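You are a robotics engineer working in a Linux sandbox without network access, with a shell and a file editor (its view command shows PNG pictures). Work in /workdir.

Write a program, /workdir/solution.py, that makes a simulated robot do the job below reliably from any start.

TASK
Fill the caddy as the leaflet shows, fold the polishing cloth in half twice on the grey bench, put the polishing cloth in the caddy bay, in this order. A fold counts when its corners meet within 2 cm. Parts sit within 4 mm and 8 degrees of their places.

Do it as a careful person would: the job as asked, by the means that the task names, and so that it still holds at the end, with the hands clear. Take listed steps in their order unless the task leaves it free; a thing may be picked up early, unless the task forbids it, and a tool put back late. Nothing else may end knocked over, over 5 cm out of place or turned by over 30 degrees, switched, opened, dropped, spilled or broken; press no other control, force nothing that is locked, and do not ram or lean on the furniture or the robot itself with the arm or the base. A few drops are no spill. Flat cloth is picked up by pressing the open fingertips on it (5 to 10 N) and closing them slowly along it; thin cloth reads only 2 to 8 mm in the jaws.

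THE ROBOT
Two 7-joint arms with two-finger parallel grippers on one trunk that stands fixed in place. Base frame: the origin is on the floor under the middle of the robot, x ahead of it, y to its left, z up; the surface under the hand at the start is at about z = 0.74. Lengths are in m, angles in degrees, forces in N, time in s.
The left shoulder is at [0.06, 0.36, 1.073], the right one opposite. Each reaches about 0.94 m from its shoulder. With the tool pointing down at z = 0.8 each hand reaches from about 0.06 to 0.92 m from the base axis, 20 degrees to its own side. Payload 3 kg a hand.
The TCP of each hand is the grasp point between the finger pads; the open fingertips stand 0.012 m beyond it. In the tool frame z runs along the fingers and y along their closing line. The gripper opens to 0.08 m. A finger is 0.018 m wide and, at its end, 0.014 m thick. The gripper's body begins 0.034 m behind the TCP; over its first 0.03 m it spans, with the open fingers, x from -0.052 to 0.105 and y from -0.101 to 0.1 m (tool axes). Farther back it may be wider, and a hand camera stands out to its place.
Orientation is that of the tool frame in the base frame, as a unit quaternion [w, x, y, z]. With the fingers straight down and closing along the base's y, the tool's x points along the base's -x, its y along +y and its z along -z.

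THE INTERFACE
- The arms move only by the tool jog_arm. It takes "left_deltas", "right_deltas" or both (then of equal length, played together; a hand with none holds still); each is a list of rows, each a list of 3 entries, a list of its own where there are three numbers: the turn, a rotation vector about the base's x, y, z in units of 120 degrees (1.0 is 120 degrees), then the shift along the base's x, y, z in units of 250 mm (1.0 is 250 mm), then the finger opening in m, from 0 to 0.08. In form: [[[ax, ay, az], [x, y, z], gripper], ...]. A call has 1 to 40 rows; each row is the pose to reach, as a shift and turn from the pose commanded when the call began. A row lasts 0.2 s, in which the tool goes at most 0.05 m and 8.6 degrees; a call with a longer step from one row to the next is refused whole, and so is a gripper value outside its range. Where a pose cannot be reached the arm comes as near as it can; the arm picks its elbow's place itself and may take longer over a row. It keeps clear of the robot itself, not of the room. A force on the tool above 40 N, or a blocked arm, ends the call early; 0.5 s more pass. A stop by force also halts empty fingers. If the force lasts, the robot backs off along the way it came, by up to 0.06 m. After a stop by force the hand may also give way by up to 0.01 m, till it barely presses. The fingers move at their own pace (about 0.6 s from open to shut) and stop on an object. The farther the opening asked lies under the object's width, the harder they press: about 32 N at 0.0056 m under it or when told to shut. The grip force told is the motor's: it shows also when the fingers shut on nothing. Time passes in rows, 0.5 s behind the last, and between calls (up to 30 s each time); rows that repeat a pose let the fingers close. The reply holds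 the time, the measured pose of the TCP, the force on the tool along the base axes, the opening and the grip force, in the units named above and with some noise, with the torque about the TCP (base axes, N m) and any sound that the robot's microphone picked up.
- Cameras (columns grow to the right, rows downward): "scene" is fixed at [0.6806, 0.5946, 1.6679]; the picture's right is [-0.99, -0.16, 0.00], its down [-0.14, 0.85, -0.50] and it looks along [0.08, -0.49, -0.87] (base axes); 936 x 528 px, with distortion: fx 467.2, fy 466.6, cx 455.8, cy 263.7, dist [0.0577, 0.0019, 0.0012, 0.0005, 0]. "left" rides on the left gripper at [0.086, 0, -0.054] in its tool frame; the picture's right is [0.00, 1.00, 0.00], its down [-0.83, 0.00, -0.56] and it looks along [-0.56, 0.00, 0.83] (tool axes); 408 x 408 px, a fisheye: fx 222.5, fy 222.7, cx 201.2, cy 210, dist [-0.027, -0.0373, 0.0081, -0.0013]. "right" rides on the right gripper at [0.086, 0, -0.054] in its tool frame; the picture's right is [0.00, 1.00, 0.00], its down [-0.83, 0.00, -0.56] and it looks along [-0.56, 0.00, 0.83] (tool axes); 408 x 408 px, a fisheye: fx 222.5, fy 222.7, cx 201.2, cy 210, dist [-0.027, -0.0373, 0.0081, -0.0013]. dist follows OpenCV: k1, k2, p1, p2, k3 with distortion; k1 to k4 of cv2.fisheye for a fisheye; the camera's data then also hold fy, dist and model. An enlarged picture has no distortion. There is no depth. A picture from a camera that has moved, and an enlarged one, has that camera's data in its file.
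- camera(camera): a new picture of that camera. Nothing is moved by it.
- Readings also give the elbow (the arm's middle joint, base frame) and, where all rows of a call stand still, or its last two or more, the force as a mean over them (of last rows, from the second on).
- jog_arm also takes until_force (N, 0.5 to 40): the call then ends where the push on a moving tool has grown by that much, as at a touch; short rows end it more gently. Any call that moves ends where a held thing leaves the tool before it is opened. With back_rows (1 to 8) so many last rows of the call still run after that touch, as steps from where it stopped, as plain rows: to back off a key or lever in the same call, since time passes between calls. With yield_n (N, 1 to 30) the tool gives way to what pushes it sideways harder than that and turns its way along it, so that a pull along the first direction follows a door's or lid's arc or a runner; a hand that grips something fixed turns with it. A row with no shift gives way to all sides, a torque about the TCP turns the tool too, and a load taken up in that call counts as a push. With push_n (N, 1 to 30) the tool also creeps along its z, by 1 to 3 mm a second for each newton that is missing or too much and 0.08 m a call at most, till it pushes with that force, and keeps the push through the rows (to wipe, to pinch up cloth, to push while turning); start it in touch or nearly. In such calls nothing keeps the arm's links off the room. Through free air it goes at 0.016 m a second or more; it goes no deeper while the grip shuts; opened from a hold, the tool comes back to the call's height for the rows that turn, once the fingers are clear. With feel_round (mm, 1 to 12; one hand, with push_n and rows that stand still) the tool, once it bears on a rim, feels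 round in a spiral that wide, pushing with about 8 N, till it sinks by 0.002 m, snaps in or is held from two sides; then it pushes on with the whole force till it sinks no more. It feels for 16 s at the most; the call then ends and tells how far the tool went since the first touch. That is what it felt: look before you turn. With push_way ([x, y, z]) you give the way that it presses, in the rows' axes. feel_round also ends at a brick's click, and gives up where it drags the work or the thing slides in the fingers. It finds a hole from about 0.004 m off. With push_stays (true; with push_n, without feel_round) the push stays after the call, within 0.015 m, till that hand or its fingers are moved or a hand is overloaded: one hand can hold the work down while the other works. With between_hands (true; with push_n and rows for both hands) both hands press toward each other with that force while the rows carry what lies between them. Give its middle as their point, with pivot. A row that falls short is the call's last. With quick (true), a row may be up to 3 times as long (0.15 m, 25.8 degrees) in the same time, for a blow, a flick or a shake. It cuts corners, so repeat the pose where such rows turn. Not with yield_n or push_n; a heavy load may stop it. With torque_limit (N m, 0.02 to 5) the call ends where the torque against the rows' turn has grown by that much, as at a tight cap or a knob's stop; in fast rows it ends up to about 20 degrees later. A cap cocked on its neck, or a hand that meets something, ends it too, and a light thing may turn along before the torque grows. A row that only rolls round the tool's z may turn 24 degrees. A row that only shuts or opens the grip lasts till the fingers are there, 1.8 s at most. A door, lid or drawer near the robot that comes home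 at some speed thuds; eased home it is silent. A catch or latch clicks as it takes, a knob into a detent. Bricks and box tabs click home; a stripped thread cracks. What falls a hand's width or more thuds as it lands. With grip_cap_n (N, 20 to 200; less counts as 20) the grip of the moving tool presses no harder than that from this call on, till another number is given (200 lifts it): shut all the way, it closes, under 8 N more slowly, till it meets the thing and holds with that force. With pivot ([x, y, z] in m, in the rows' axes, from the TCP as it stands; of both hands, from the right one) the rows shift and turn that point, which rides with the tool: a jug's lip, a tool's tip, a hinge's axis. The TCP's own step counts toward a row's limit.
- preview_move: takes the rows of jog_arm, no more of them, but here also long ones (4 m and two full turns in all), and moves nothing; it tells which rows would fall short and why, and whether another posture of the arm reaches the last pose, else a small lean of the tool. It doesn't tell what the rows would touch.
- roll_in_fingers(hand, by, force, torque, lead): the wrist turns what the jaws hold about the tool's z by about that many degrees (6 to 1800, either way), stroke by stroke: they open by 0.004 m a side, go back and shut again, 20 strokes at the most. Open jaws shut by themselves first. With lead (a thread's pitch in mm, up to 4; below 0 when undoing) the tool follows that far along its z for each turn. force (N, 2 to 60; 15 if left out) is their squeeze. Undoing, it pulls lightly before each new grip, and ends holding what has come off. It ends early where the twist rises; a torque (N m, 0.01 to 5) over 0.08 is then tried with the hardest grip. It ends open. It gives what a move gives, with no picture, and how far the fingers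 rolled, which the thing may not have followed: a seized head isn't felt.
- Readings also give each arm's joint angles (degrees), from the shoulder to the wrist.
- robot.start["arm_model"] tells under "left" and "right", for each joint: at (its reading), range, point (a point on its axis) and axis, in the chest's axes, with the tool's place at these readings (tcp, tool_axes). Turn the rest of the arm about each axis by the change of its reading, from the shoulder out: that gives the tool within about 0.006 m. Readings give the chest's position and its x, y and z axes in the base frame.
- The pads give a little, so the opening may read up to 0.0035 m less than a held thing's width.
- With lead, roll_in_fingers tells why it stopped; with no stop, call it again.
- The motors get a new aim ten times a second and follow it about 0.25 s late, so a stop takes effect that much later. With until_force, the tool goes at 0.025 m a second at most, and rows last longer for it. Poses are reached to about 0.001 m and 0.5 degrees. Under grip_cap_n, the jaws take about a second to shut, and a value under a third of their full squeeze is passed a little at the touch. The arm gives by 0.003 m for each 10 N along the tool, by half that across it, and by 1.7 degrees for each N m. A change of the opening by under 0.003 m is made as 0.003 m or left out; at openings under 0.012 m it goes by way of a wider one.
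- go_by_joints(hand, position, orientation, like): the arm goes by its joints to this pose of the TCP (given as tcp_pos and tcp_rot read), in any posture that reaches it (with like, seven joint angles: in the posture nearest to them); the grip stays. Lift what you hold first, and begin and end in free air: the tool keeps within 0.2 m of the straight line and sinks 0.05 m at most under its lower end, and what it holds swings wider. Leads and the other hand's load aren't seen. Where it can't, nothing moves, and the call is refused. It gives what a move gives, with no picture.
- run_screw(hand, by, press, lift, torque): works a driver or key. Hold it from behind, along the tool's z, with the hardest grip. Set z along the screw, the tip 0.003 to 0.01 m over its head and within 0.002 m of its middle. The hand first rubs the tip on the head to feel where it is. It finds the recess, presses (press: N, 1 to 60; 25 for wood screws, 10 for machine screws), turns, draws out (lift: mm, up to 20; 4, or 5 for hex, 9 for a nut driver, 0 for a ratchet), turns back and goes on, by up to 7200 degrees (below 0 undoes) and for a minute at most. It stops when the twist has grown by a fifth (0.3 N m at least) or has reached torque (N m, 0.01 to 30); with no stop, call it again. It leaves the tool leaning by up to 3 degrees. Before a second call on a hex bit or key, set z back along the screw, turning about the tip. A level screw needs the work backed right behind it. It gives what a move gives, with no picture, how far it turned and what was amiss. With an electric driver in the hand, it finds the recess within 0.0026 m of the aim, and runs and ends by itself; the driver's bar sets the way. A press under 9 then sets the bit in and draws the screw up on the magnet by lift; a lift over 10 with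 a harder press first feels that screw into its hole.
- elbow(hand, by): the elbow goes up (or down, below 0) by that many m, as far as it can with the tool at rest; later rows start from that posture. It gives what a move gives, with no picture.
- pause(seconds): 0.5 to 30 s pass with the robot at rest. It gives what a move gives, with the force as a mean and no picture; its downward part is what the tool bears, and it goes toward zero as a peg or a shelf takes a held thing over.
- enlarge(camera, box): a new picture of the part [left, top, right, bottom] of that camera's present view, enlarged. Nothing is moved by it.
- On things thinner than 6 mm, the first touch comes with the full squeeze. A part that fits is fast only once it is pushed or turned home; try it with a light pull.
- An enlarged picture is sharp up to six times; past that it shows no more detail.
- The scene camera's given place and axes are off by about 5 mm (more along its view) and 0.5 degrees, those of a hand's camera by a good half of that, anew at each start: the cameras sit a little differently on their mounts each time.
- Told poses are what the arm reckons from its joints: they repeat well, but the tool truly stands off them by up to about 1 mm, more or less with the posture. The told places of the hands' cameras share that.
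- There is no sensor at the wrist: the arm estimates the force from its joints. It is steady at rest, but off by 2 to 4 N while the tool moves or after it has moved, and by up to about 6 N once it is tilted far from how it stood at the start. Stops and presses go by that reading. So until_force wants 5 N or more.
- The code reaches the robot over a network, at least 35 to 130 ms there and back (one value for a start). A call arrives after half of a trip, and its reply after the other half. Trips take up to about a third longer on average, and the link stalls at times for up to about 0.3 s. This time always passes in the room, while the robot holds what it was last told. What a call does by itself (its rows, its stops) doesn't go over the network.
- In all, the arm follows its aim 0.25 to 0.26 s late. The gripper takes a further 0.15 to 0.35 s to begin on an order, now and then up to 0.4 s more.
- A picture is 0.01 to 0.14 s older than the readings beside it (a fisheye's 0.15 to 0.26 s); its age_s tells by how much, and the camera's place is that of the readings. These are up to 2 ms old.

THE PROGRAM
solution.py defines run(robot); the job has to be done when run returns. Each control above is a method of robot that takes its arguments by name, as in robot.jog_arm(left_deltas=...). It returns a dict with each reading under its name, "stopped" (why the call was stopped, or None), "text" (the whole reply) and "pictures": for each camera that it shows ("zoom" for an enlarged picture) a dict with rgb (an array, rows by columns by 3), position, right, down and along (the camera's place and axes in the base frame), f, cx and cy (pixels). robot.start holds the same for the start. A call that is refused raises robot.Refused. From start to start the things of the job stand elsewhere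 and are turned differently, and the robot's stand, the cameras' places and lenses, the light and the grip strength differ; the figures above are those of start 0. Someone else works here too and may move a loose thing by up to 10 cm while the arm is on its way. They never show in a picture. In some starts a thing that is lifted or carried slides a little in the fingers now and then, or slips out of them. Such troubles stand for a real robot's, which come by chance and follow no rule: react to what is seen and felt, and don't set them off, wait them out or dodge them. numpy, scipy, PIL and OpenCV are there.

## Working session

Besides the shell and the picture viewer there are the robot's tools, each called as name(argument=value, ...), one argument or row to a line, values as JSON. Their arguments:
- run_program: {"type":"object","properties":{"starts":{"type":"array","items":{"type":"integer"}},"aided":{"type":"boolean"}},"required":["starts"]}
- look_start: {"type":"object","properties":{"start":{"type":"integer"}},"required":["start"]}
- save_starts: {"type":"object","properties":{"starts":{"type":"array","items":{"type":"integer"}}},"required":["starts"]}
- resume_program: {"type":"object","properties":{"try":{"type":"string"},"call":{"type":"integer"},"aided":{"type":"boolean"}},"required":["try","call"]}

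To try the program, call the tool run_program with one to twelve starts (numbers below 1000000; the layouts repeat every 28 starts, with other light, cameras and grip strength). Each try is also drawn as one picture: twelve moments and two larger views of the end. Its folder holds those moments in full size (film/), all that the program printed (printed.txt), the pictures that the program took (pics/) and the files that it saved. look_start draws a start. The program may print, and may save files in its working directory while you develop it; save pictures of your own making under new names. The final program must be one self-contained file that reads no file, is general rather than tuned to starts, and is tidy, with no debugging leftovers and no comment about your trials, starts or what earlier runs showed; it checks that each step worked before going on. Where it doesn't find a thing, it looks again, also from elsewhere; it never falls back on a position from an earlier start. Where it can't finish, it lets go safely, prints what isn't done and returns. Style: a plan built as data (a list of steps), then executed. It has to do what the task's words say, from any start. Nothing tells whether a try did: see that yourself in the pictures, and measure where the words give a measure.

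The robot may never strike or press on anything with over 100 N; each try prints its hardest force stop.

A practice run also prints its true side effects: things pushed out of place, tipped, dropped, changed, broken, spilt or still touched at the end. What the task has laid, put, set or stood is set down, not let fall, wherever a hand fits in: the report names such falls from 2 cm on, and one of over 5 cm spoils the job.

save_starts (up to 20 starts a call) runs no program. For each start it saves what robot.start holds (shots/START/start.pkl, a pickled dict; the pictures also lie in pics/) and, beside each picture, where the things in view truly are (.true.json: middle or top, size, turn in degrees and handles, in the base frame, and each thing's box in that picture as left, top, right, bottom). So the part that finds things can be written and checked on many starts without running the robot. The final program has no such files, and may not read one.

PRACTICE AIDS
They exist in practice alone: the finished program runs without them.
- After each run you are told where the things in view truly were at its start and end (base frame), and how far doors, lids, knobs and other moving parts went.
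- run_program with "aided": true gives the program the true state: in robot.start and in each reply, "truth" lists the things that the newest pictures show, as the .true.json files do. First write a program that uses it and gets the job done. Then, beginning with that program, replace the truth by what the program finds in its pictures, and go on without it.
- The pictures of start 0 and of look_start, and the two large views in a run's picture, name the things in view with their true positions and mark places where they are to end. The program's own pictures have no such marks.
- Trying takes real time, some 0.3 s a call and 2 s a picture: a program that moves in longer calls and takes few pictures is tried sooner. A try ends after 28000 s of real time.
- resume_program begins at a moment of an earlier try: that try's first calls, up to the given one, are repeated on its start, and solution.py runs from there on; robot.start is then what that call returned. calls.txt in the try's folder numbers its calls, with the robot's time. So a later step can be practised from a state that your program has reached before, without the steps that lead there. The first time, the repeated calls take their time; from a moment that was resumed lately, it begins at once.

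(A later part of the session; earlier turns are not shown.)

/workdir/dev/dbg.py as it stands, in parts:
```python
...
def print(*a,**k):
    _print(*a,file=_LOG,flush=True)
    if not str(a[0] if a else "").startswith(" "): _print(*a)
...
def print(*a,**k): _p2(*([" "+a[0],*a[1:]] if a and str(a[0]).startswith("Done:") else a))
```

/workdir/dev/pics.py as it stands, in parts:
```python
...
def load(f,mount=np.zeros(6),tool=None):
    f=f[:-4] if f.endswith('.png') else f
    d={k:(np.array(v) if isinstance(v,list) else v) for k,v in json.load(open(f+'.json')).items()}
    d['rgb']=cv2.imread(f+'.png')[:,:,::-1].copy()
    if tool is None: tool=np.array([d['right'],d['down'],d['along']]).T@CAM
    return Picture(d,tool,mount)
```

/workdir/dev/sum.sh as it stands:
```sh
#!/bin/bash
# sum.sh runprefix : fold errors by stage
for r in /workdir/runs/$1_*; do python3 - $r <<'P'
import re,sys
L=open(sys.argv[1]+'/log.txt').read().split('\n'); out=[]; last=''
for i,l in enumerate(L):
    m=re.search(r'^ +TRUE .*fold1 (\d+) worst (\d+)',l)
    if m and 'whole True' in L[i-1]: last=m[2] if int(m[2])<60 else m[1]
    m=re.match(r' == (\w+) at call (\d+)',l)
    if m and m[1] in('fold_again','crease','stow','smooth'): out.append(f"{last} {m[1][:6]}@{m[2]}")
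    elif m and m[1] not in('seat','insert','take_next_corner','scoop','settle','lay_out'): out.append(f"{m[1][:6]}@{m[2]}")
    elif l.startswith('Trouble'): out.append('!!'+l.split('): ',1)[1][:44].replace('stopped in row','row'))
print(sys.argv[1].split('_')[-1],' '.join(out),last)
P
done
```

```bash
cd /workdir; ls shots | head -50; python3 - <<'E'
import json,glob,re
f=sorted(glob.glob('shots/0/*.true.json')+glob.glob('shots/0/pics/*.true.json'))
print(f)
print(open(f[0]).read()[:2500])
E
```

```text
0
1
10
11
12
13
14
15
16
17
18
19
2
20
21
22
23
24
25
26
27
28
29
3
30
31
32
33
34
35
36
37
38
39
4
5
6
7
8
9
['shots/0/pics/000_left.true.json', 'shots/0/pics/000_right.true.json', 'shots/0/pics/000_scene.true.json']
{"time_s": 0.0, "things": [{"name": "care caddy", "centre": [0.741, 0.37, 0.752], "size": [0.2, 0.256, 0.024], "yaw": -88.0, "tilt": 0, "foot_top_z": [0.74, 0.764], "box": [209, 145, 330, 274]}, {"name": "pocket spray", "centre": [0.738, -0.225, 0.789], "size": [0.032, 0.032, 0.098], "yaw": -90.0, "tilt": 0, "foot_top_z": [0.74, 0.838], "box": [-6, 210, 20, 245]}, {"name": "swab tube", "centre": [0.83, -0.212, 0.776], "size": [0.021, 0.021, 0.072], "yaw": -110.0, "tilt": 0, "foot_top_z": [0.74, 0.812], "box": [14, 238, 35, 267]}, {"name": "dusting brush", "centre": [0.634, -0.246, 0.781], "size": [0.027, 0.027, 0.083], "yaw": -89.0, "tilt": 0, "foot_top_z": [0.74, 0.823], "box": [-22, 174, 1, 201]}, {"name": "polishing cloth", "centre": [0.741, 0.036, 0.755], "corners": [[0.699, -0.083, 0.741], [0.739, -0.094, 0.741], [0.845, 0.063, 0.741], [0.703, 0.122, 0.753]], "top_z": 0.792, "own_corners": [[0.773, 0.102, 0.746], [0.71, 0.059, 0.741], [0.699, -0.083, 0.741], [0.845, 0.063, 0.741]], "lies_open": 0.25, "box": [42, 196, 126, 255]}, {"name": "grey bench",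 "top": [0.938, 0.125, 0.74], "size": [1.29, 0.8], "yaw": -90.0}, {"name": "caddy bay", "top": [0.713, 0.369, 0.744], "size": [0.192, 0.192], "yaw": -88.0}]}
```

```bash
cd /workdir; python3 - <<'E'
import json,numpy as np
H=lambda a:np.array([np.cos(np.radians(a)),np.sin(np.radians(a))])
for s in range(28):
    T={t['name']:t for t in json.load(open(f'shots/{s}/pics/000_scene.true.json'))['things']}
    c=T['care caddy']; bay=np.array(T['caddy bay']['top'][:2]); cen=np.array(c['centre'][:2]); v=(cen-bay)/np.linalg.norm(cen-bay); u=np.array([v[1],-v[0]])
    cor=[cen+a*0.1*u+b*0.128*v for a in(-1,1) for b in (-1,1)]
    bmin=min(p[1] for p in cor); socks=[cen+0.098*v+k*u for k in(-0.0655,0.0045,0.0685)]
    F=T['grey bench']['top'][0]-0.4; by=T['grey bench']['top'][1]
    smin=min(p[1] for p in socks)
    print(s,'F',round(F,3),'by',by,'caddy depth',round(cen[0]-F,3),'y',cen[1],'vdir',round(np.degrees(np.arctan2(v[1],v[0]))),'bmin',round(bmin,3),'smin',round(smin,3),'lane',round(min(-0.04,bmin-0.18,smin-0.29),3),round(min(-0.04,bmin-0.195,smin-0.29),3))
E
grep -n "cloth c\|Trouble\|==" runs/055_start162/log.txt | cut -c1-220 | tail -30
```

```text
0 F 0.538 by 0.125 caddy depth 0.203 y 0.37 vdir 2 bmin 0.265 smin 0.305 lane -0.04 -0.04
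1 F 0.488 by 0.075 caddy depth 0.35 y 0.248 vdir 108 bmin 0.095 smin 0.32 lane -0.085 -0.1
2 F 0.338 by 0.125 caddy depth 0.345 y 0.342 vdir -92 bmin 0.211 smin 0.242 lane -0.048 -0.048
3 F 0.338 by 0.075 caddy depth 0.329 y 0.325 vdir -102 bmin 0.179 smin 0.215 lane -0.075 -0.075
4 F 0.438 by 0.075 caddy depth 0.345 y 0.377 vdir 180 bmin 0.277 smin 0.312 lane -0.04 -0.04
5 F 0.488 by 0.025 caddy depth 0.2 y 0.304 vdir 0 bmin 0.204 smin 0.236 lane -0.054 -0.054
6 F 0.438 by 0.125 caddy depth 0.32 y 0.331 vdir 92 bmin 0.2 smin 0.427 lane -0.04 -0.04
7 F 0.338 by 0.125 caddy depth 0.203 y 0.385 vdir 2 bmin 0.28 smin 0.32 lane -0.04 -0.04
8 F 0.438 by 0.125 caddy depth 0.2 y 0.395 vdir 0 bmin 0.295 smin 0.326 lane -0.04 -0.04
9 F 0.488 by 0.075 caddy depth 0.2 y 0.345 vdir 0 bmin 0.245 smin 0.276 lane -0.04 -0.04
10 F 0.438 by 0.075 caddy depth 0.203 y 0.306 vdir 0 bmin 0.206 smin 0.238 lane -0.052 -0.052
11 F 0.438 by 0.125 caddy depth 0.2 y 0.395 vdir 0 bmin 0.295 smin 0.326 lane -0.04 -0.04
12 F 0.388 by 0.125 caddy depth 0.198 y 0.401 vdir 0 bmin 0.301 smin 0.332 lane -0.04 -0.04
13 F 0.438 by 0.075 caddy depth 0.324 y 0.316 vdir -84 bmin 0.178 smin 0.211 lane -0.079 -0.079
14 F 0.338 by 0.125 caddy depth 0.338 y 0.477 vdir 178 bmin 0.372 smin 0.415 lane -0.04 -0.04
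15 F 0.538 by 0.125 caddy depth 0.316 y 0.251 vdir 82 bmin 0.11 smin 0.338 lane -0.07 -0.085
16 F 0.438 by 0.075 caddy depth 0.198 y 0.345 vdir 0 bmin 0.245 smin 0.276 lane -0.04 -0.04
17 F 0.338 by 0.125 caddy depth 0.201 y 0.36 vdir 2 bmin 0.255 smin 0.295 lane -0.04 -0.04
18 F 0.488 by 0.125 caddy depth 0.203 y 0.423 vdir 2 bmin 0.318 smin 0.358 lane -0.04 -0.04
19 F 0.388 by 0.075 caddy depth 0.33 y 0.419 vdir -107 bmin 0.268 smin 0.306 lane -0.04 -0.04
20 F 0.438 by 0.125 caddy depth 0.201 y 0.388 vdir 0 bmin 0.288 smin 0.32 lane -0.04 -0.04
21 F 0.388 by 0.075 caddy depth 0.196 y 0.366 vdir 0 bmin 0.266 smin 0.298 lane -0.04 -0.04
22 F 0.288 by 0.075 caddy depth 0.313 y 0.253 vdir 94 bmin 0.118 smin 0.346 lane -0.062 -0.077
23 F 0.488 by 0.125 caddy depth 0.2 y 0.395 vdir 0 bmin 0.295 smin 0.326 lane -0.04 -0.04
24 F 0.488 by 0.125 caddy depth 0.2 y 0.395 vdir 0 bmin 0.295 smin 0.326 lane -0.04 -0.04
25 F 0.438 by 0.125 caddy depth 0.198 y 0.357 vdir 0 bmin 0.257 smin 0.288 lane -0.04 -0.04
26 F 0.438 by 0.075 caddy depth 0.2 y 0.345 vdir 0 bmin 0.245 smin 0.276 lane -0.04 -0.04
27 F 0.388 by 0.075 caddy depth 0.2 y 0.345 vdir 0 bmin 0.245 smin 0.276 lane -0.04 -0.04
291: == spread at call 206 real 439
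294:   > cloth c208 whole True area 0.0882 tips [[343, 102], [336, -193], [623, -207], [632, 92]] sides [295, 288, 300, 289] flaw [0.7, 0.7, 1.0, 0.8] skew 6
297: == fold_once at call 208 real 441
300:   > cloth c210 whole True area 0.0882 tips [[343, 102], [336, -193], [623, -207], [632, 92]] sides [295, 287, 300, 289] flaw [0.6, 0.7, 1.0, 0.8] skew 6
302:Trouble (fold the cloth in half): the cloth lies out of reach
303: == put_down at call 210 real 445
307: == spread at call 212 real 448
310:   > cloth c214 whole True area 0.0882 tips [[343, 102], [336, -193], [623, -207], [633, 92]] sides [295, 288, 300, 290] flaw [0.6, 0.6, 1.0, 0.9] skew 5
313: == fold_once at call 214 real 451
316:   > cloth c216 whole True area 0.0882 tips [[343, 102], [336, -193], [623, -208], [633, 93]] sides [295, 288, 300, 290] flaw [0.6, 0.7, 1.0, 0.8] skew 5
318:Trouble (fold the cloth in half): the cloth lies out of reach
319: == put_down at call 216 real 454
322: == spread at call 218 real 456
325:   > cloth c220 whole True area 0.0882 tips [[343, 102], [336, -193], [623, -208], [632, 92]] sides [295, 287, 300, 289] flaw [0.6, 0.7, 1.0, 0.8] skew 6
328: == fold_once at call 220 real 459
331:   > cloth c222 whole True area 0.0882 tips [[343, 102], [336, -193], [623, -207], [633, 92]] sides [295, 288, 300, 290] flaw [0.6, 0.7, 1.0, 0.8] skew 6
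333:Trouble (fold the cloth in half): the cloth lies out of reach
334: == put_down at call 222 real 462
337: == spread at call 224 real 465
340:   > cloth c226 whole True area 0.0882 tips [[343, 102], [336, -193], [623, -207], [633, 93]] sides [295, 288, 300, 290] flaw [0.6, 0.7, 1.0, 0.9] skew 5
343: == fold_once at call 226 real 468
346:   > cloth c228 whole True area 0.0882 tips [[343, 102], [336, -193], [623, -207], [632, 92]] sides [295, 288, 300, 290] flaw [0.6, 0.7, 1.0, 0.8] skew 6
348:Trouble (fold the cloth in half): the cloth lies out of reach
349: == put_down at call 228 real 471
352: == spread at call 230 real 474
355:   > cloth c232 whole True area 0.0882 tips [[343, 102], [336, -193], [623, -207], [632, 92]] sides [295, 288, 300, 290] flaw [0.7, 0.6, 1.0, 0.8] skew 6
358: == fold_once at call 232 real 476
361:   > cloth c234 whole True area 0.0881 tips [[343, 102], [336, -193], [623, -208], [633, 92]] sides [295, 287, 300, 290] flaw [0.6, 0.6, 1.0, 0.8] skew 6
363:Trouble (fold the cloth in half): the cloth lies out of reach
364: == put_down at call 234 real 479
```

```bash
cd /workdir; diff src_054/f_fold.py src/f_fold.py; diff src_054/d_rig.py src/d_rig.py; dev/sum.sh 054; dev/sum.sh 055
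```

```text
7c7,9
< # The stations of a hand: place along its way, height and lean.
---
> # The stations of a hand: place along its way, height and perhaps lean.
> LAY_AWAY = ((0.02, 0.32), (0.17, 0.13), (0.285, 0.04), (0.32, 0.018))
> LAY_TOWARD = ((0.33, 0.32), (0.17, 0.13), (0.02, 0.04), (-0.03, 0.018))
18a21
>         self.doubted = None    # the cloth's middle when it last seemed to have moved
52a56,58
>         """A tall heap looks different from near by; one that a second look found unmoved passes."""
>         if self.doubted is not None and length(cloth.centre - self.doubted) < 0.004:
>             return
54a61
>             self.doubted = cloth.centre
66c73
<         rig = self.rig
---
>         rig, empty = self.rig, poses
68,74c75,87
<         rig.move({hand: pose.up(0.006) for hand, pose in poses.items()}, step=0.03)
<         rig.press(poses, 7, 5)
<         for _ in range(3):
<             if not rig.travel({hand: rig.aim[hand].but(grip=0) for hand in poses}, rest=1, push_n=7, grip_cap_n=60):
<                 break
<         rig.travel({hand: pose.but(grip=0).up(0.025) for hand, pose in poses.items()}, step=0.01, rest=2)
<         self.check_hold(*poses)
---
>         for force in (7, 9, 10):
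>             rig.move({hand: [rig.aim[hand].but(grip=pose.grip), pose.up(0.006)] for hand, pose in empty.items()}, step=0.03)
>             rig.press(empty, force, 7)
>             for _ in range(3):
>                 if not rig.travel({hand: rig.aim[hand].but(grip=0) for hand in empty}, rest=1, push_n=force, grip_cap_n=60):
>                     break
>             rig.travel({hand: pose.but(grip=0).up(0.025) for hand, pose in empty.items()}, step=0.01, rest=2)
>             empty = {hand: pose for hand, pose in poses.items() if not self.holds(hand)}
>             if not empty:
>                 return
>         rig.move({hand: pose.but(grip=0).up(0.006) for hand, pose in poses.items()}, step=0.01)
>         self.release(poses, 0.03)
>         raise Setback("the fingers come up without the cloth")
154,156c167,169
<             path = [Pose(bench.point(0.17, self.lane - 0.03 + SIDE[hand] * y, height), -90 * SIDE[hand], grip=0)
<                     for y, height in ((-0.05, 0.3), (0.12, 0.03))]
<             rig.move({hand: [rig.aim[hand].level(BENCH + 0.3)] + [over_bench(hand, pose) for pose in path]}, step=0.03)
---
>             path = [Pose(bench.point(0.17, self.lane - 0.02 + SIDE[hand] * y, height), -90 * SIDE[hand], grip=0)
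>                     for y, height in ((-0.14, 0.42), (0.14, 0.14), (0.16, 0.03))]
>             rig.move({hand: [over_bench(hand, pose) for pose in (rig.aim[hand].level(BENCH + 0.42), *path)]}, step=0.03)
167a181
>         self.free_side = 180    # the way from the side that hung free when the cloth was last laid out
171c185
<         for _ in range(12):
---
>         for laid in range(16):
173c187
<             near_left, near_right = cloth.quad()[:2]
---
>             smooth = cloth.is_flat and max(corner.flaw for corner in cloth.quad()) < 1.65 + 0.1 * laid
176c190
<             elif cloth.is_flat and abs(cloth.skew) < 0.01 + 0.004 * squared:
---
>             elif smooth and abs(cloth.skew) < 0.01 + 0.004 * squared:
178c192
<             elif cloth.is_flat:
---
>             elif smooth:
181,182c195,196
<             elif relaid < 2 and max(near_left.flaw, near_right.flaw) < 2 and 0.25 < length(near_left.tip - near_right.tip) < 0.31:
<                 relaid += self.relay(cloth, near_left.tip, near_right.tip)
---
>             elif relaid < 5 and any(self.relay(cloth, way) for way in (self.free_side, 180 - self.free_side)):
>                 relaid += 1
214c228,229
<         corner = min(cloth.corners(), key=lambda c: c.flaw + sum(length(c.tip - tip) < 0.02 for tip in self.tried))
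---
>         corner = min(cloth.corners() or cloth.quad(), key=lambda c: c.flaw - 6 * length(c.tip - cloth.centre)
>                      + sum(length(c.tip - tip) < 0.02 for tip in self.tried))
232,236c247
<         span = self.stretch()
<         if corner.edges[1 - index, 0] < 0:
<             self.lay_away(span)
<         else:
<             self.lay_toward(span)
---
>         self.lay_out(away=corner.edges[1 - index, 0] < 0)
254,255c265,266
<     def stretch(self):
<         """Lifts the cloth by its two corners and draws the edge between them straight."""
---
>     def lay_out(self, away):
>         """Lifts the cloth by two corners, draws the edge between them straight and trails the cloth on to the bench."""
260,286c271,281
<         return length(rig.aim["left"].p - rig.aim["right"].p) - 0.003
< 
<     def lay_away(self, span):
<         self.handler.carry(span, [(0.02, 0.32), (0.17, 0.13), (0.285, 0.04), (0.32, 0.018)], 0.03)
<         self.handler.release(HANDS, 0.036)
<         self.handler.last_seen = self.bench.point(0.19, self.handler.lane)[:2]
< 
<     def lay_toward(self, span):
<         """Lays the cloth down from its far edge on, and strokes the pinched corners smooth."""
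<         handler, rig = self.handler, self.rig
<         near = np.clip(0.55 - self.bench.front, 0.065, 0.107)
<         handler.carry(span, [(near + 0.1, 0.26), (near + 0.26, 0.31)], 0.03)
<         handler.carry(span, [(near + 0.1, 0.12), (near - 0.01, 0.045), (near, 0.018)], 0.02)
<         rig.press(HANDS, 4, 3)
<         rig.travel({hand: [rig.aim[hand].shifted([-0.005 * row, 0, 0]).but(grip=min(0.05, 0.01 * row))
<                            for row in range(1, 9)] for hand in HANDS}, push_n=4)
<         rig.move({hand: rig.aim[hand].but(grip=0.05).up(0.06) for hand in HANDS}, rest=2)
<         handler.last_seen = self.bench.point(near + 0.08, handler.lane)[:2]
< 
<     def relay(self, cloth, left, right):
<         """Takes the two near corners and lays the cloth out anew, which lets the far corners fall open."""
<         across = unit(left - right)
<         inward = np.array([across[1], -across[0]])
<         poses = {hand: Pose(at(tip - SIDE[hand] * 0.018 * across + 0.033 * inward, TOUCH),
<                             angle_of(inward) - 90 * SIDE[hand], grip=0.042) for hand, tip in zip(HANDS, (left, right))}
<         if not all(self.handler.workable(hand, pose) for hand, pose in poses.items()):
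<             self.draw_in(cloth)
---
>         handler.carry(length(rig.aim["left"].p - rig.aim["right"].p) - 0.003, LAY_AWAY if away else LAY_TOWARD, 0.03)
>         handler.release(HANDS, 0.036)
>         handler.last_seen = self.bench.point(0.19 if away else 0.13, handler.lane)[:2]
>         self.free_side = 0 if away else 180
> 
>     def relay(self, cloth, way):
>         """Lays the cloth out anew from its near corners (way 0) or its far ones (180); false if they are not fit."""
>         corners = dict(zip(HANDS, sorted(cloth.quad(way)[:2], key=lambda corner: -corner.tip[1])))
>         across = corners["left"].tip - corners["right"].tip
>         if (cloth.area < 0.6 * CLOTH_SIDE ** 2 or not 0.255 < length(across) < 0.315
>                 or max(corner.flaw for corner in corners.values()) > 2.4):
288,289c283,290
<         self.handler.pinch(cloth, poses)
<         self.lay_toward(max(length(left - right), 0.284) - 0.036)
---
>         inward = heading(angle_of(across) - 90 + way)
>         poses = {hand: self.edge_pinch(replace(corner, edges=np.array([-SIDE[hand] * unit(across), inward])), 0)
>                  for hand, corner in corners.items()}
>         if all(self.handler.workable(hand, pose) for hand, pose in poses.items()):
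>             self.handler.pinch(cloth, poses, 0.04)
>             self.lay_out(away=way == 180)
>         else:
>             self.draw_in(cloth)
371c372
<         cloth, far = self.hang_over(False, min(-0.02, handler.lane + 0.05))
---
>         cloth, far = self.hang_over(False, min(0, handler.lane + 0.07))
93c93
<                 if abs(upper_arm) > 40 or abs(forearm) > 100:
---
>                 if abs(forearm) > 100 or abs(upper_arm) > 40 and length((self.aim[hand].p - SHOULDER[hand])[:2]) > 0.45:
97a98,105
>         for hand in poses:
>             self.tuck_elbow(hand)
> 
>     def tuck_elbow(self, hand):
>         """Raises an elbow that stands out to the side, where a wall may be."""
>         if SIDE[hand] * self.reading[hand + "_elbow"][1] > max(0.385, SIDE[hand] * self.aim[hand].p[1] + 0.03):
>             with suppress(self.robot.Refused):
>                 self.reading = self.robot.elbow(hand=hand, by=0.05)
start112 !!row 3 (left hand): the held thing spread@173 peel@175 draw_i@175 peel@186 lay_aw@205 square@215 fold_o@226 7 fold_a@246 8 crease@286 8 stow@293 9 smooth@331 8
start113 spread@160 peel@162 draw_i@162 peel@171 lay_aw@190 square@200 fold_o@211 6 fold_a@231 9 crease@271 9 stow@278 12 smooth@327 9
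start117 spread@151 peel@154 draw_i@154 peel@163 lay_aw@182 square@192 fold_o@203 7 fold_a@223 8 crease@263 8 stow@270 8 smooth@310 8
start119 !!row 10 (left hand): the held thin spread@167 peel@169 lay_aw@188 square@198 fold_o@209 5 fold_a@229 7 crease@268 7 stow@275 7 smooth@314 7
start120 spread@145 peel@147 lay_aw@166 square@176 fold_o@188 8 fold_a@208 7 crease@248 7 stow@255 6 smooth@295 6
start121 spread@154 peel@157 draw_i@157 peel@166 lay_aw@185 square@195 fold_o@206 8 fold_a@226 9 crease@266 9 stow@273 6 smooth@326 8
start122 !!row 3 (left hand): the held thing stand_@101 !!row 1 (left hand): the held thing spread@195 peel@198 lay_aw@218 square@228 fold_o@239 10 fold_a@259 12 crease@299 12 stow@306 14 smooth@346 13
start123 spread@155 peel@157 lay_aw@176 square@186 fold_o@197 5 fold_a@217 6 crease@257 6 stow@264 7 smooth@304 7
start124 spread@149 peel@151 lay_aw@170 square@180 fold_o@191 5 fold_a@211 6 crease@250 6 stow@257 11 smooth@297 7
start127 !!row 3 (right hand): the held thin !!row 5 (left hand): the held thing draw_c@171 spread@199 peel@201 draw_i@201 peel@212 lay_aw@231 square@241 fold_o@252 !!the cloth is not in the fingers put_do@261 spread@268 peel@272 !!the cloth is no longer where it was put_do@276 spread@278 peel@283 !!row 5 (right hand): the arm was b put_do@291 spread@295 peel@299 lay_aw@318 peel@328 put_do@346 peel@355 draw_i@355 peel@364 !!the cloth is no longer where it was put_do@367 spread@369 peel@373 lay_aw@391 peel@401 draw_i@401 peel@410 lay_to@429 peel@441 put_do@460 peel@469 lay_aw@488 peel@500 draw_i@500 peel@509 put_do@528 peel@537 draw_i@537 peel@546 !!the cloth is no longer where it was put_do@550 spread@552 peel@557 lay_to@582 peel@594 lay_aw@622 peel@632 put_do@651 peel@662 !!the cloth is not in the fingers put_do@668 spread@670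 peel@673 lay_to@701 peel@714 put_do@733 peel@742 put_do@762 peel@772 put_do@792 peel@802 lay_to@824 peel@836 draw_i@836 peel@845 put_do@864 peel@873 draw_i@873 peel@882 put_do@901 peel@910 lay_aw@931 relay@942 lay_to@949 relay@961 lay_to@968 !!the cloth does not come to lie flat put_do@973 spread@975 relay@982 lay_to@989 peel@1001 lay_to@1026 peel@1038 draw_i@1038 peel@1049 put_do@1068 peel@1078 put_do@1098 peel@1108 put_do@1127 relay@1136 !!the cloth is no longer where it was put_do@1139 spread@1141 relay@1148 !!the cloth is no longer where it was put_do@1151 119
start128 spread@148 peel@151 lay_aw@170 square@181 fold_o@192 10 fold_a@212 11 crease@252 11 stow@259 17 smooth@299 13
start129 spread@165 peel@168 lay_aw@187 square@197 fold_o@208 8 fold_a@229 12 crease@267 12 stow@274 16 smooth@313 13
start140 spread@151 relay@153 relay@153 peel@153 draw_i@153 relay@164 relay@164 peel@164 square@193 fold_o@204 5 fold_a@224 spread@264 relay@266 relay@266 peel@266 relay@305 relay@305 peel@305 put_do@325 relay@336 relay@336 peel@336 put_do@355 relay@364 relay@364 peel@364 put_do@382 relay@392 relay@392 peel@392 relay@425 relay@425 peel@425 draw_i@425 !!row 3 (right hand): the force on  put_do@430 spread@432 relay@435 relay@435 peel@435 draw_i@435 !!row 5 (right hand): the force on  put_do@440 spread@442 relay@445 relay@445 peel@445 draw_i@445 !!row 7 (right hand): the force on  put_do@450 spread@452 relay@455 relay@455 peel@455 draw_i@455 !!row 7 (right hand): the force on  put_do@460 spread@462 relay@465 relay@465 peel@465 draw_i@465 !!row 8 (right hand): the force on  put_do@470 spread@472 relay@475 relay@475 peel@475 draw_i@475 !!row 9 (right hand): the force on  put_do@480 spread@482 relay@485 relay@485 peel@485 draw_i@485 !!row 9 (right hand): the force on  put_do@490 spread@492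 relay@495 relay@495 peel@495 draw_i@495 !!row 9 (right hand): the force on  put_do@500 235
start142 spread@148 relay@151 relay@151 peel@151 square@180 fold_o@191 5 fold_a@212 spread@252 relay@254 relay@254 peel@254 put_do@274 relay@283 relay@283 peel@283 put_do@303 relay@312 relay@312 peel@312 !!the cloth is no longer where it was put_do@315 spread@317 relay@321 relay@321 peel@321 put_do@343 relay@352 relay@352 peel@352 put_do@371 relay@381 relay@381 peel@381 !!the cloth is no longer where it was put_do@384 spread@386 relay@390 relay@390 peel@390 !!the cloth is no longer where it was put_do@394 spread@396 relay@401 relay@401 peel@401 put_do@420 relay@429 relay@429 peel@429 !!the cloth is no longer where it was put_do@432 spread@434 relay@438 relay@438 peel@438 relay@468 relay@468 peel@468 relay@498 relay@498 relay@517 relay@536 relay@556 relay@575 peel@594 put_do@614 relay@625 relay@625 peel@625 !!the cloth is no longer where it was put_do@628 spread@630 relay@634 relay@634 peel@634 relay@662 relay@662 relay@681 relay@681 !!the cloth is no longer where it was put_do@685 spread@687 relay@694 relay@694 relay@712 relay@712 relay@730 relay@730 relay@748 relay@748 relay@766 relay@766 peel@784 !!the cloth is no longer where it was put_do@787 spread@789 relay@793 relay@793 relay@811 relay@811 !!the cloth is no longer where it was put_do@814 200
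start144 spread@144 relay@146 relay@146 peel@146 square@175 fold_o@187 6 fold_a@207 spread@247 relay@249 relay@249 peel@249 relay@278 relay@278 peel@278 draw_i@278 relay@287 relay@287 peel@287 put_do@307 relay@317 relay@317 peel@317 !!the cloth is no longer where it was put_do@321 spread@323 relay@328 relay@328 peel@328 relay@366 relay@385 relay@404 square@423 fold_o@434 9
start152 spread@147 relay@149 relay@149 peel@149 square@178 fold_o@189 9 fold_a@209 spread@250 relay@252 relay@252 peel@252 relay@282 relay@282 peel@282 relay@311 fold_o@330 5
start155 draw_c@160 spread@188 relay@190 relay@190 peel@190 draw_i@190 relay@201 relay@201 peel@201 square@230 fold_o@241 9 fold_a@261 spread@301 relay@303 relay@303 peel@303 relay@333 relay@333 peel@333 draw_i@333 relay@342 relay@342 peel@342 relay@370 relay@370 peel@370 put_do@389 relay@398 relay@398 peel@398 put_do@417 relay@427 relay@427 peel@427 put_do@447 relay@457 relay@457 peel@457 put_do@477 relay@487 relay@487 peel@487 put_do@508 relay@518 relay@518 peel@518 draw_i@518 relay@527 relay@527 peel@527 put_do@547 relay@556 relay@556 peel@556 relay@600 relay@600 peel@600 draw_i@600 !!row 3 (right hand): the force on  put_do@605 spread@607 relay@610 relay@610 peel@610 draw_i@610 !!row 4 (right hand): the force on  put_do@615 spread@617 relay@620 relay@620 peel@620 draw_i@620 !!row 6 (right hand): the force on  put_do@625 spread@627 relay@630 relay@630 peel@630 draw_i@630 !!row 6 (left hand): the force on t put_do@636 spread@638 relay@642 relay@642 peel@642 draw_i@642 !!row 7 (left hand): the force on t put_do@648 spread@650 relay@654 relay@654 peel@654 draw_i@654 !!row 7 (left hand): the force on t put_do@660 spread@662 relay@666 relay@666 peel@666 draw_i@666 !!row 7 (left hand): the force on t put_do@672 spread@674 relay@678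 relay@678 peel@678 draw_i@678 !!row 7 (left hand): the force on t put_do@684 132
start162 spread@147 relay@150 relay@150 peel@150 square@179 fold_o@190 !!the cloth lies out of reach put_do@192 spread@194 fold_o@196 !!the cloth lies out of reach put_do@198 spread@200 fold_o@202 !!the cloth lies out of reach put_do@204 spread@206 fold_o@208 !!the cloth lies out of reach put_do@210 spread@212 fold_o@214 !!the cloth lies out of reach put_do@216 spread@218 fold_o@220 !!the cloth lies out of reach put_do@222 spread@224 fold_o@226 !!the cloth lies out of reach put_do@228 spread@230 fold_o@232 !!the cloth lies out of reach put_do@234 288
```

```bash
cd /workdir; python3 - <<'E'
import re,glob,numpy as np
for r in sorted(glob.glob('runs/05[2-5]_*/log.txt')+glob.glob('runs/04*/log.txt')):
    L=open(r).read().split('\n'); pos={}; touched=set(); out=[]
    for l in L:
        m=re.match(r' == (insert|stand_up|draw_caddy) at call \d+ real \d+ ?(.*)',l)
        m2=re.search(r'> find_(part|caddy) ([a-z ]*?) +->.*TRUE \[([-\d.]+), ([-\d.]+)',l)
        if m2:
            n=m2[2] or 'caddy'; p=np.array([float(m2[3]),float(m2[4])])
            if n in pos and np.linalg.norm(p-pos[n])>0.008: out.append(f"{n[:5]}{np.linalg.norm(p-pos[n])*1000:.0f}")
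            pos[n]=p
    if pos: print(r.split('/')[1],out)
E
```

```text
046_start0 ['pocke258', 'swab 305', 'dusti247']
046_start13 ['pocke276', 'swab 343', 'dusti259']
046_start15 ['pocke258', 'swab 315', 'dusti216', 'dusti435']
046_start17 ['pocke256', 'swab 297', 'dusti206']
046_start22 ['pocke276', 'swab 328', 'dusti220']
046_start4 ['pocke276', 'swab 322', 'dusti246']
047_start1 ['pocke276', 'swab 359', 'swab 425', 'caddy34', 'swab 36', 'swab 28']
047_start12 ['pocke257', 'swab 310', 'dusti219']
047_start15 ['pocke258', 'swab 315', 'dusti217', 'caddy33']
047_start17 ['pocke257', 'swab 298', 'dusti207']
047_start22 ['pocke276', 'swab 327', 'swab 449', 'dusti220', 'dusti487']
047_start4 ['pocke275', 'swab 321', 'swab 450']
052_start13 ['pocke276', 'pocke56', 'pocke38', 'swab 339', 'dusti257']
052_start14 ['pocke258', 'swab 128', 'dusti214']
052_start19 ['pocke276', 'swab 340', 'dusti272']
052_start2 ['pocke258', 'swab 286', 'dusti254']
052_start22 ['pocke276', 'swab 329', 'dusti219']
052_start3 ['pocke274', 'swab 331', 'dusti275']
052_start4 ['pocke276', 'swab 322', 'dusti247']
052_start6 ['pocke258', 'swab 295', 'dusti217']
054_start112 ['pocke258', 'swab 304', 'dusti248']
054_start113 ['pocke276', 'swab 358', 'dusti247']
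054_start117 ['pocke349', 'swab 417', 'dusti349']
054_start119 ['pocke257', 'swab 319', 'swab 307', 'dusti213']
054_start120 ['pocke259', 'swab 321', 'dusti212']
054_start121 ['pocke276', 'swab 300', 'dusti247']
054_start122 ['pocke276', 'swab 310', 'swab 28', 'swab 21', 'dusti269']
054_start123 ['pocke258', 'swab 296', 'dusti204']
054_start124 ['pocke258', 'swab 311', 'dusti218']
054_start127 ['pocke251', 'swab 315', 'swab 326', 'dusti217', 'caddy41']
054_start128 ['pocke276', 'swab 308', 'dusti256']
054_start129 ['pocke258', 'swab 297', 'dusti178']
055_start140 ['pocke259', 'swab 306', 'dusti247']
055_start142 ['pocke258', 'swab 285', 'dusti253']
055_start144 ['pocke275', 'swab 343', 'dusti247']
055_start152 ['pocke257', 'swab 310', 'dusti216']
055_start155 ['pocke257', 'swab 315', 'dusti216', 'caddy41']
055_start162 ['pocke275', 'swab 327', 'dusti218']
```

```bash
cd /workdir; python3 - <<'E'
import re,glob,json,numpy as np
for r in sorted(glob.glob('runs/05[2-5]_*/log.txt')+glob.glob('runs/04[6-9]*/log.txt')):
    s=int(r.split('start')[1].split('/')[0])%28
    T={t['name']:t for t in json.load(open(f'shots/{s}/pics/000_scene.true.json'))['things']}
    L=open(r).read().split('\n'); seen=set(); out=[]
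    for l in L:
        m2=re.search(r'> find_(part|caddy) ([a-z ]*?) +->.*TRUE \[([-\d.]+), ([-\d.]+)',l)
        if m2:
            n=m2[2] or 'care caddy'; p=np.array([float(m2[3]),float(m2[4])])
            if n not in seen and n in T: seen.add(n); d=np.linalg.norm(p-T[n]['centre'][:2]); out.append(f"{n[:5]}{d*1000:.0f}")
        m=re.search(r'^ +TRUE (\[\[.*?\]\])',l)
        if m and 'cl' not in seen: seen.add('cl'); out.append('cloth%d'%np.abs(np.array(json.loads(m[1]))-1000*np.array(T['polishing cloth']['own_corners'])).max())
    if out: print(r.split('/')[1],out)
E
```

```text
046_start0 ['pocke0', 'swab 0', 'dusti0', 'care 0', 'cloth0']
046_start13 ['pocke0', 'swab 0', 'dusti0', 'care 0', 'cloth0']
046_start15 ['pocke0', 'swab 0', 'dusti0', 'care 0', 'cloth0']
046_start17 ['pocke0', 'swab 0', 'dusti0', 'care 0', 'cloth0']
046_start22 ['pocke0', 'swab 0', 'dusti0', 'care 0', 'cloth0']
046_start4 ['pocke0', 'swab 0', 'dusti0', 'care 0', 'cloth0']
047_start1 ['care 0', 'pocke0', 'swab 0', 'dusti0']
047_start12 ['care 0', 'pocke0', 'swab 0', 'dusti0', 'cloth0']
047_start15 ['care 0', 'pocke0', 'swab 0', 'dusti0', 'cloth0']
047_start17 ['care 0', 'pocke0', 'swab 0', 'dusti0', 'cloth0']
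047_start22 ['care 0', 'pocke0', 'swab 0', 'dusti0']
047_start4 ['care 0', 'pocke0', 'swab 0', 'dusti0']
052_start13 ['care 0', 'pocke0', 'swab 0', 'dusti0', 'cloth0']
052_start14 ['care 0', 'pocke0', 'swab 0', 'dusti0', 'cloth0']
052_start19 ['care 0', 'pocke0', 'swab 0', 'dusti0', 'cloth0']
052_start2 ['care 0', 'pocke0', 'swab 0', 'dusti0', 'cloth0']
052_start22 ['care 0', 'pocke0', 'swab 0', 'dusti0', 'cloth0']
052_start3 ['care 0', 'pocke0', 'swab 0', 'dusti0', 'cloth0']
052_start4 ['care 0', 'pocke0', 'swab 0', 'dusti0', 'cloth0']
052_start6 ['care 0', 'pocke0', 'swab 0', 'dusti0', 'cloth0']
054_start112 ['care 1', 'pocke0', 'swab 0', 'dusti1', 'cloth1']
054_start113 ['care 0', 'pocke0', 'swab 0', 'dusti0', 'cloth1']
054_start117 ['care 0', 'pocke0', 'swab 0', 'dusti0', 'cloth0']
054_start119 ['care 0', 'pocke0', 'swab 0', 'dusti0', 'cloth0']
054_start120 ['care 0', 'pocke0', 'swab 0', 'dusti0', 'cloth0']
054_start121 ['care 0', 'pocke0', 'swab 1', 'dusti0', 'cloth1']
054_start122 ['care 0', 'pocke0', 'swab 1', 'dusti0', 'cloth1']
054_start123 ['care 0', 'pocke0', 'swab 0', 'dusti0', 'cloth0']
054_start124 ['care 0', 'pocke0', 'swab 0', 'dusti0', 'cloth0']
054_start127 ['care 0', 'pocke0', 'swab 1', 'dusti0', 'cloth1']
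054_start128 ['care 0', 'pocke0', 'swab 0', 'dusti0', 'cloth0']
054_start129 ['care 0', 'pocke0', 'swab 0', 'dusti0', 'cloth0']
055_start140 ['care 0', 'pocke0', 'swab 0', 'dusti0', 'cloth0']
055_start142 ['care 0', 'pocke0', 'swab 0', 'dusti0', 'cloth0']
055_start144 ['care 0', 'pocke0', 'swab 0', 'dusti0', 'cloth0']
055_start152 ['care 0', 'pocke0', 'swab 0', 'dusti0', 'cloth0']
055_start155 ['care 0', 'pocke0', 'swab 1', 'dusti0', 'cloth1']
055_start162 ['care 0', 'pocke0', 'swab 0', 'dusti0', 'cloth0']
```

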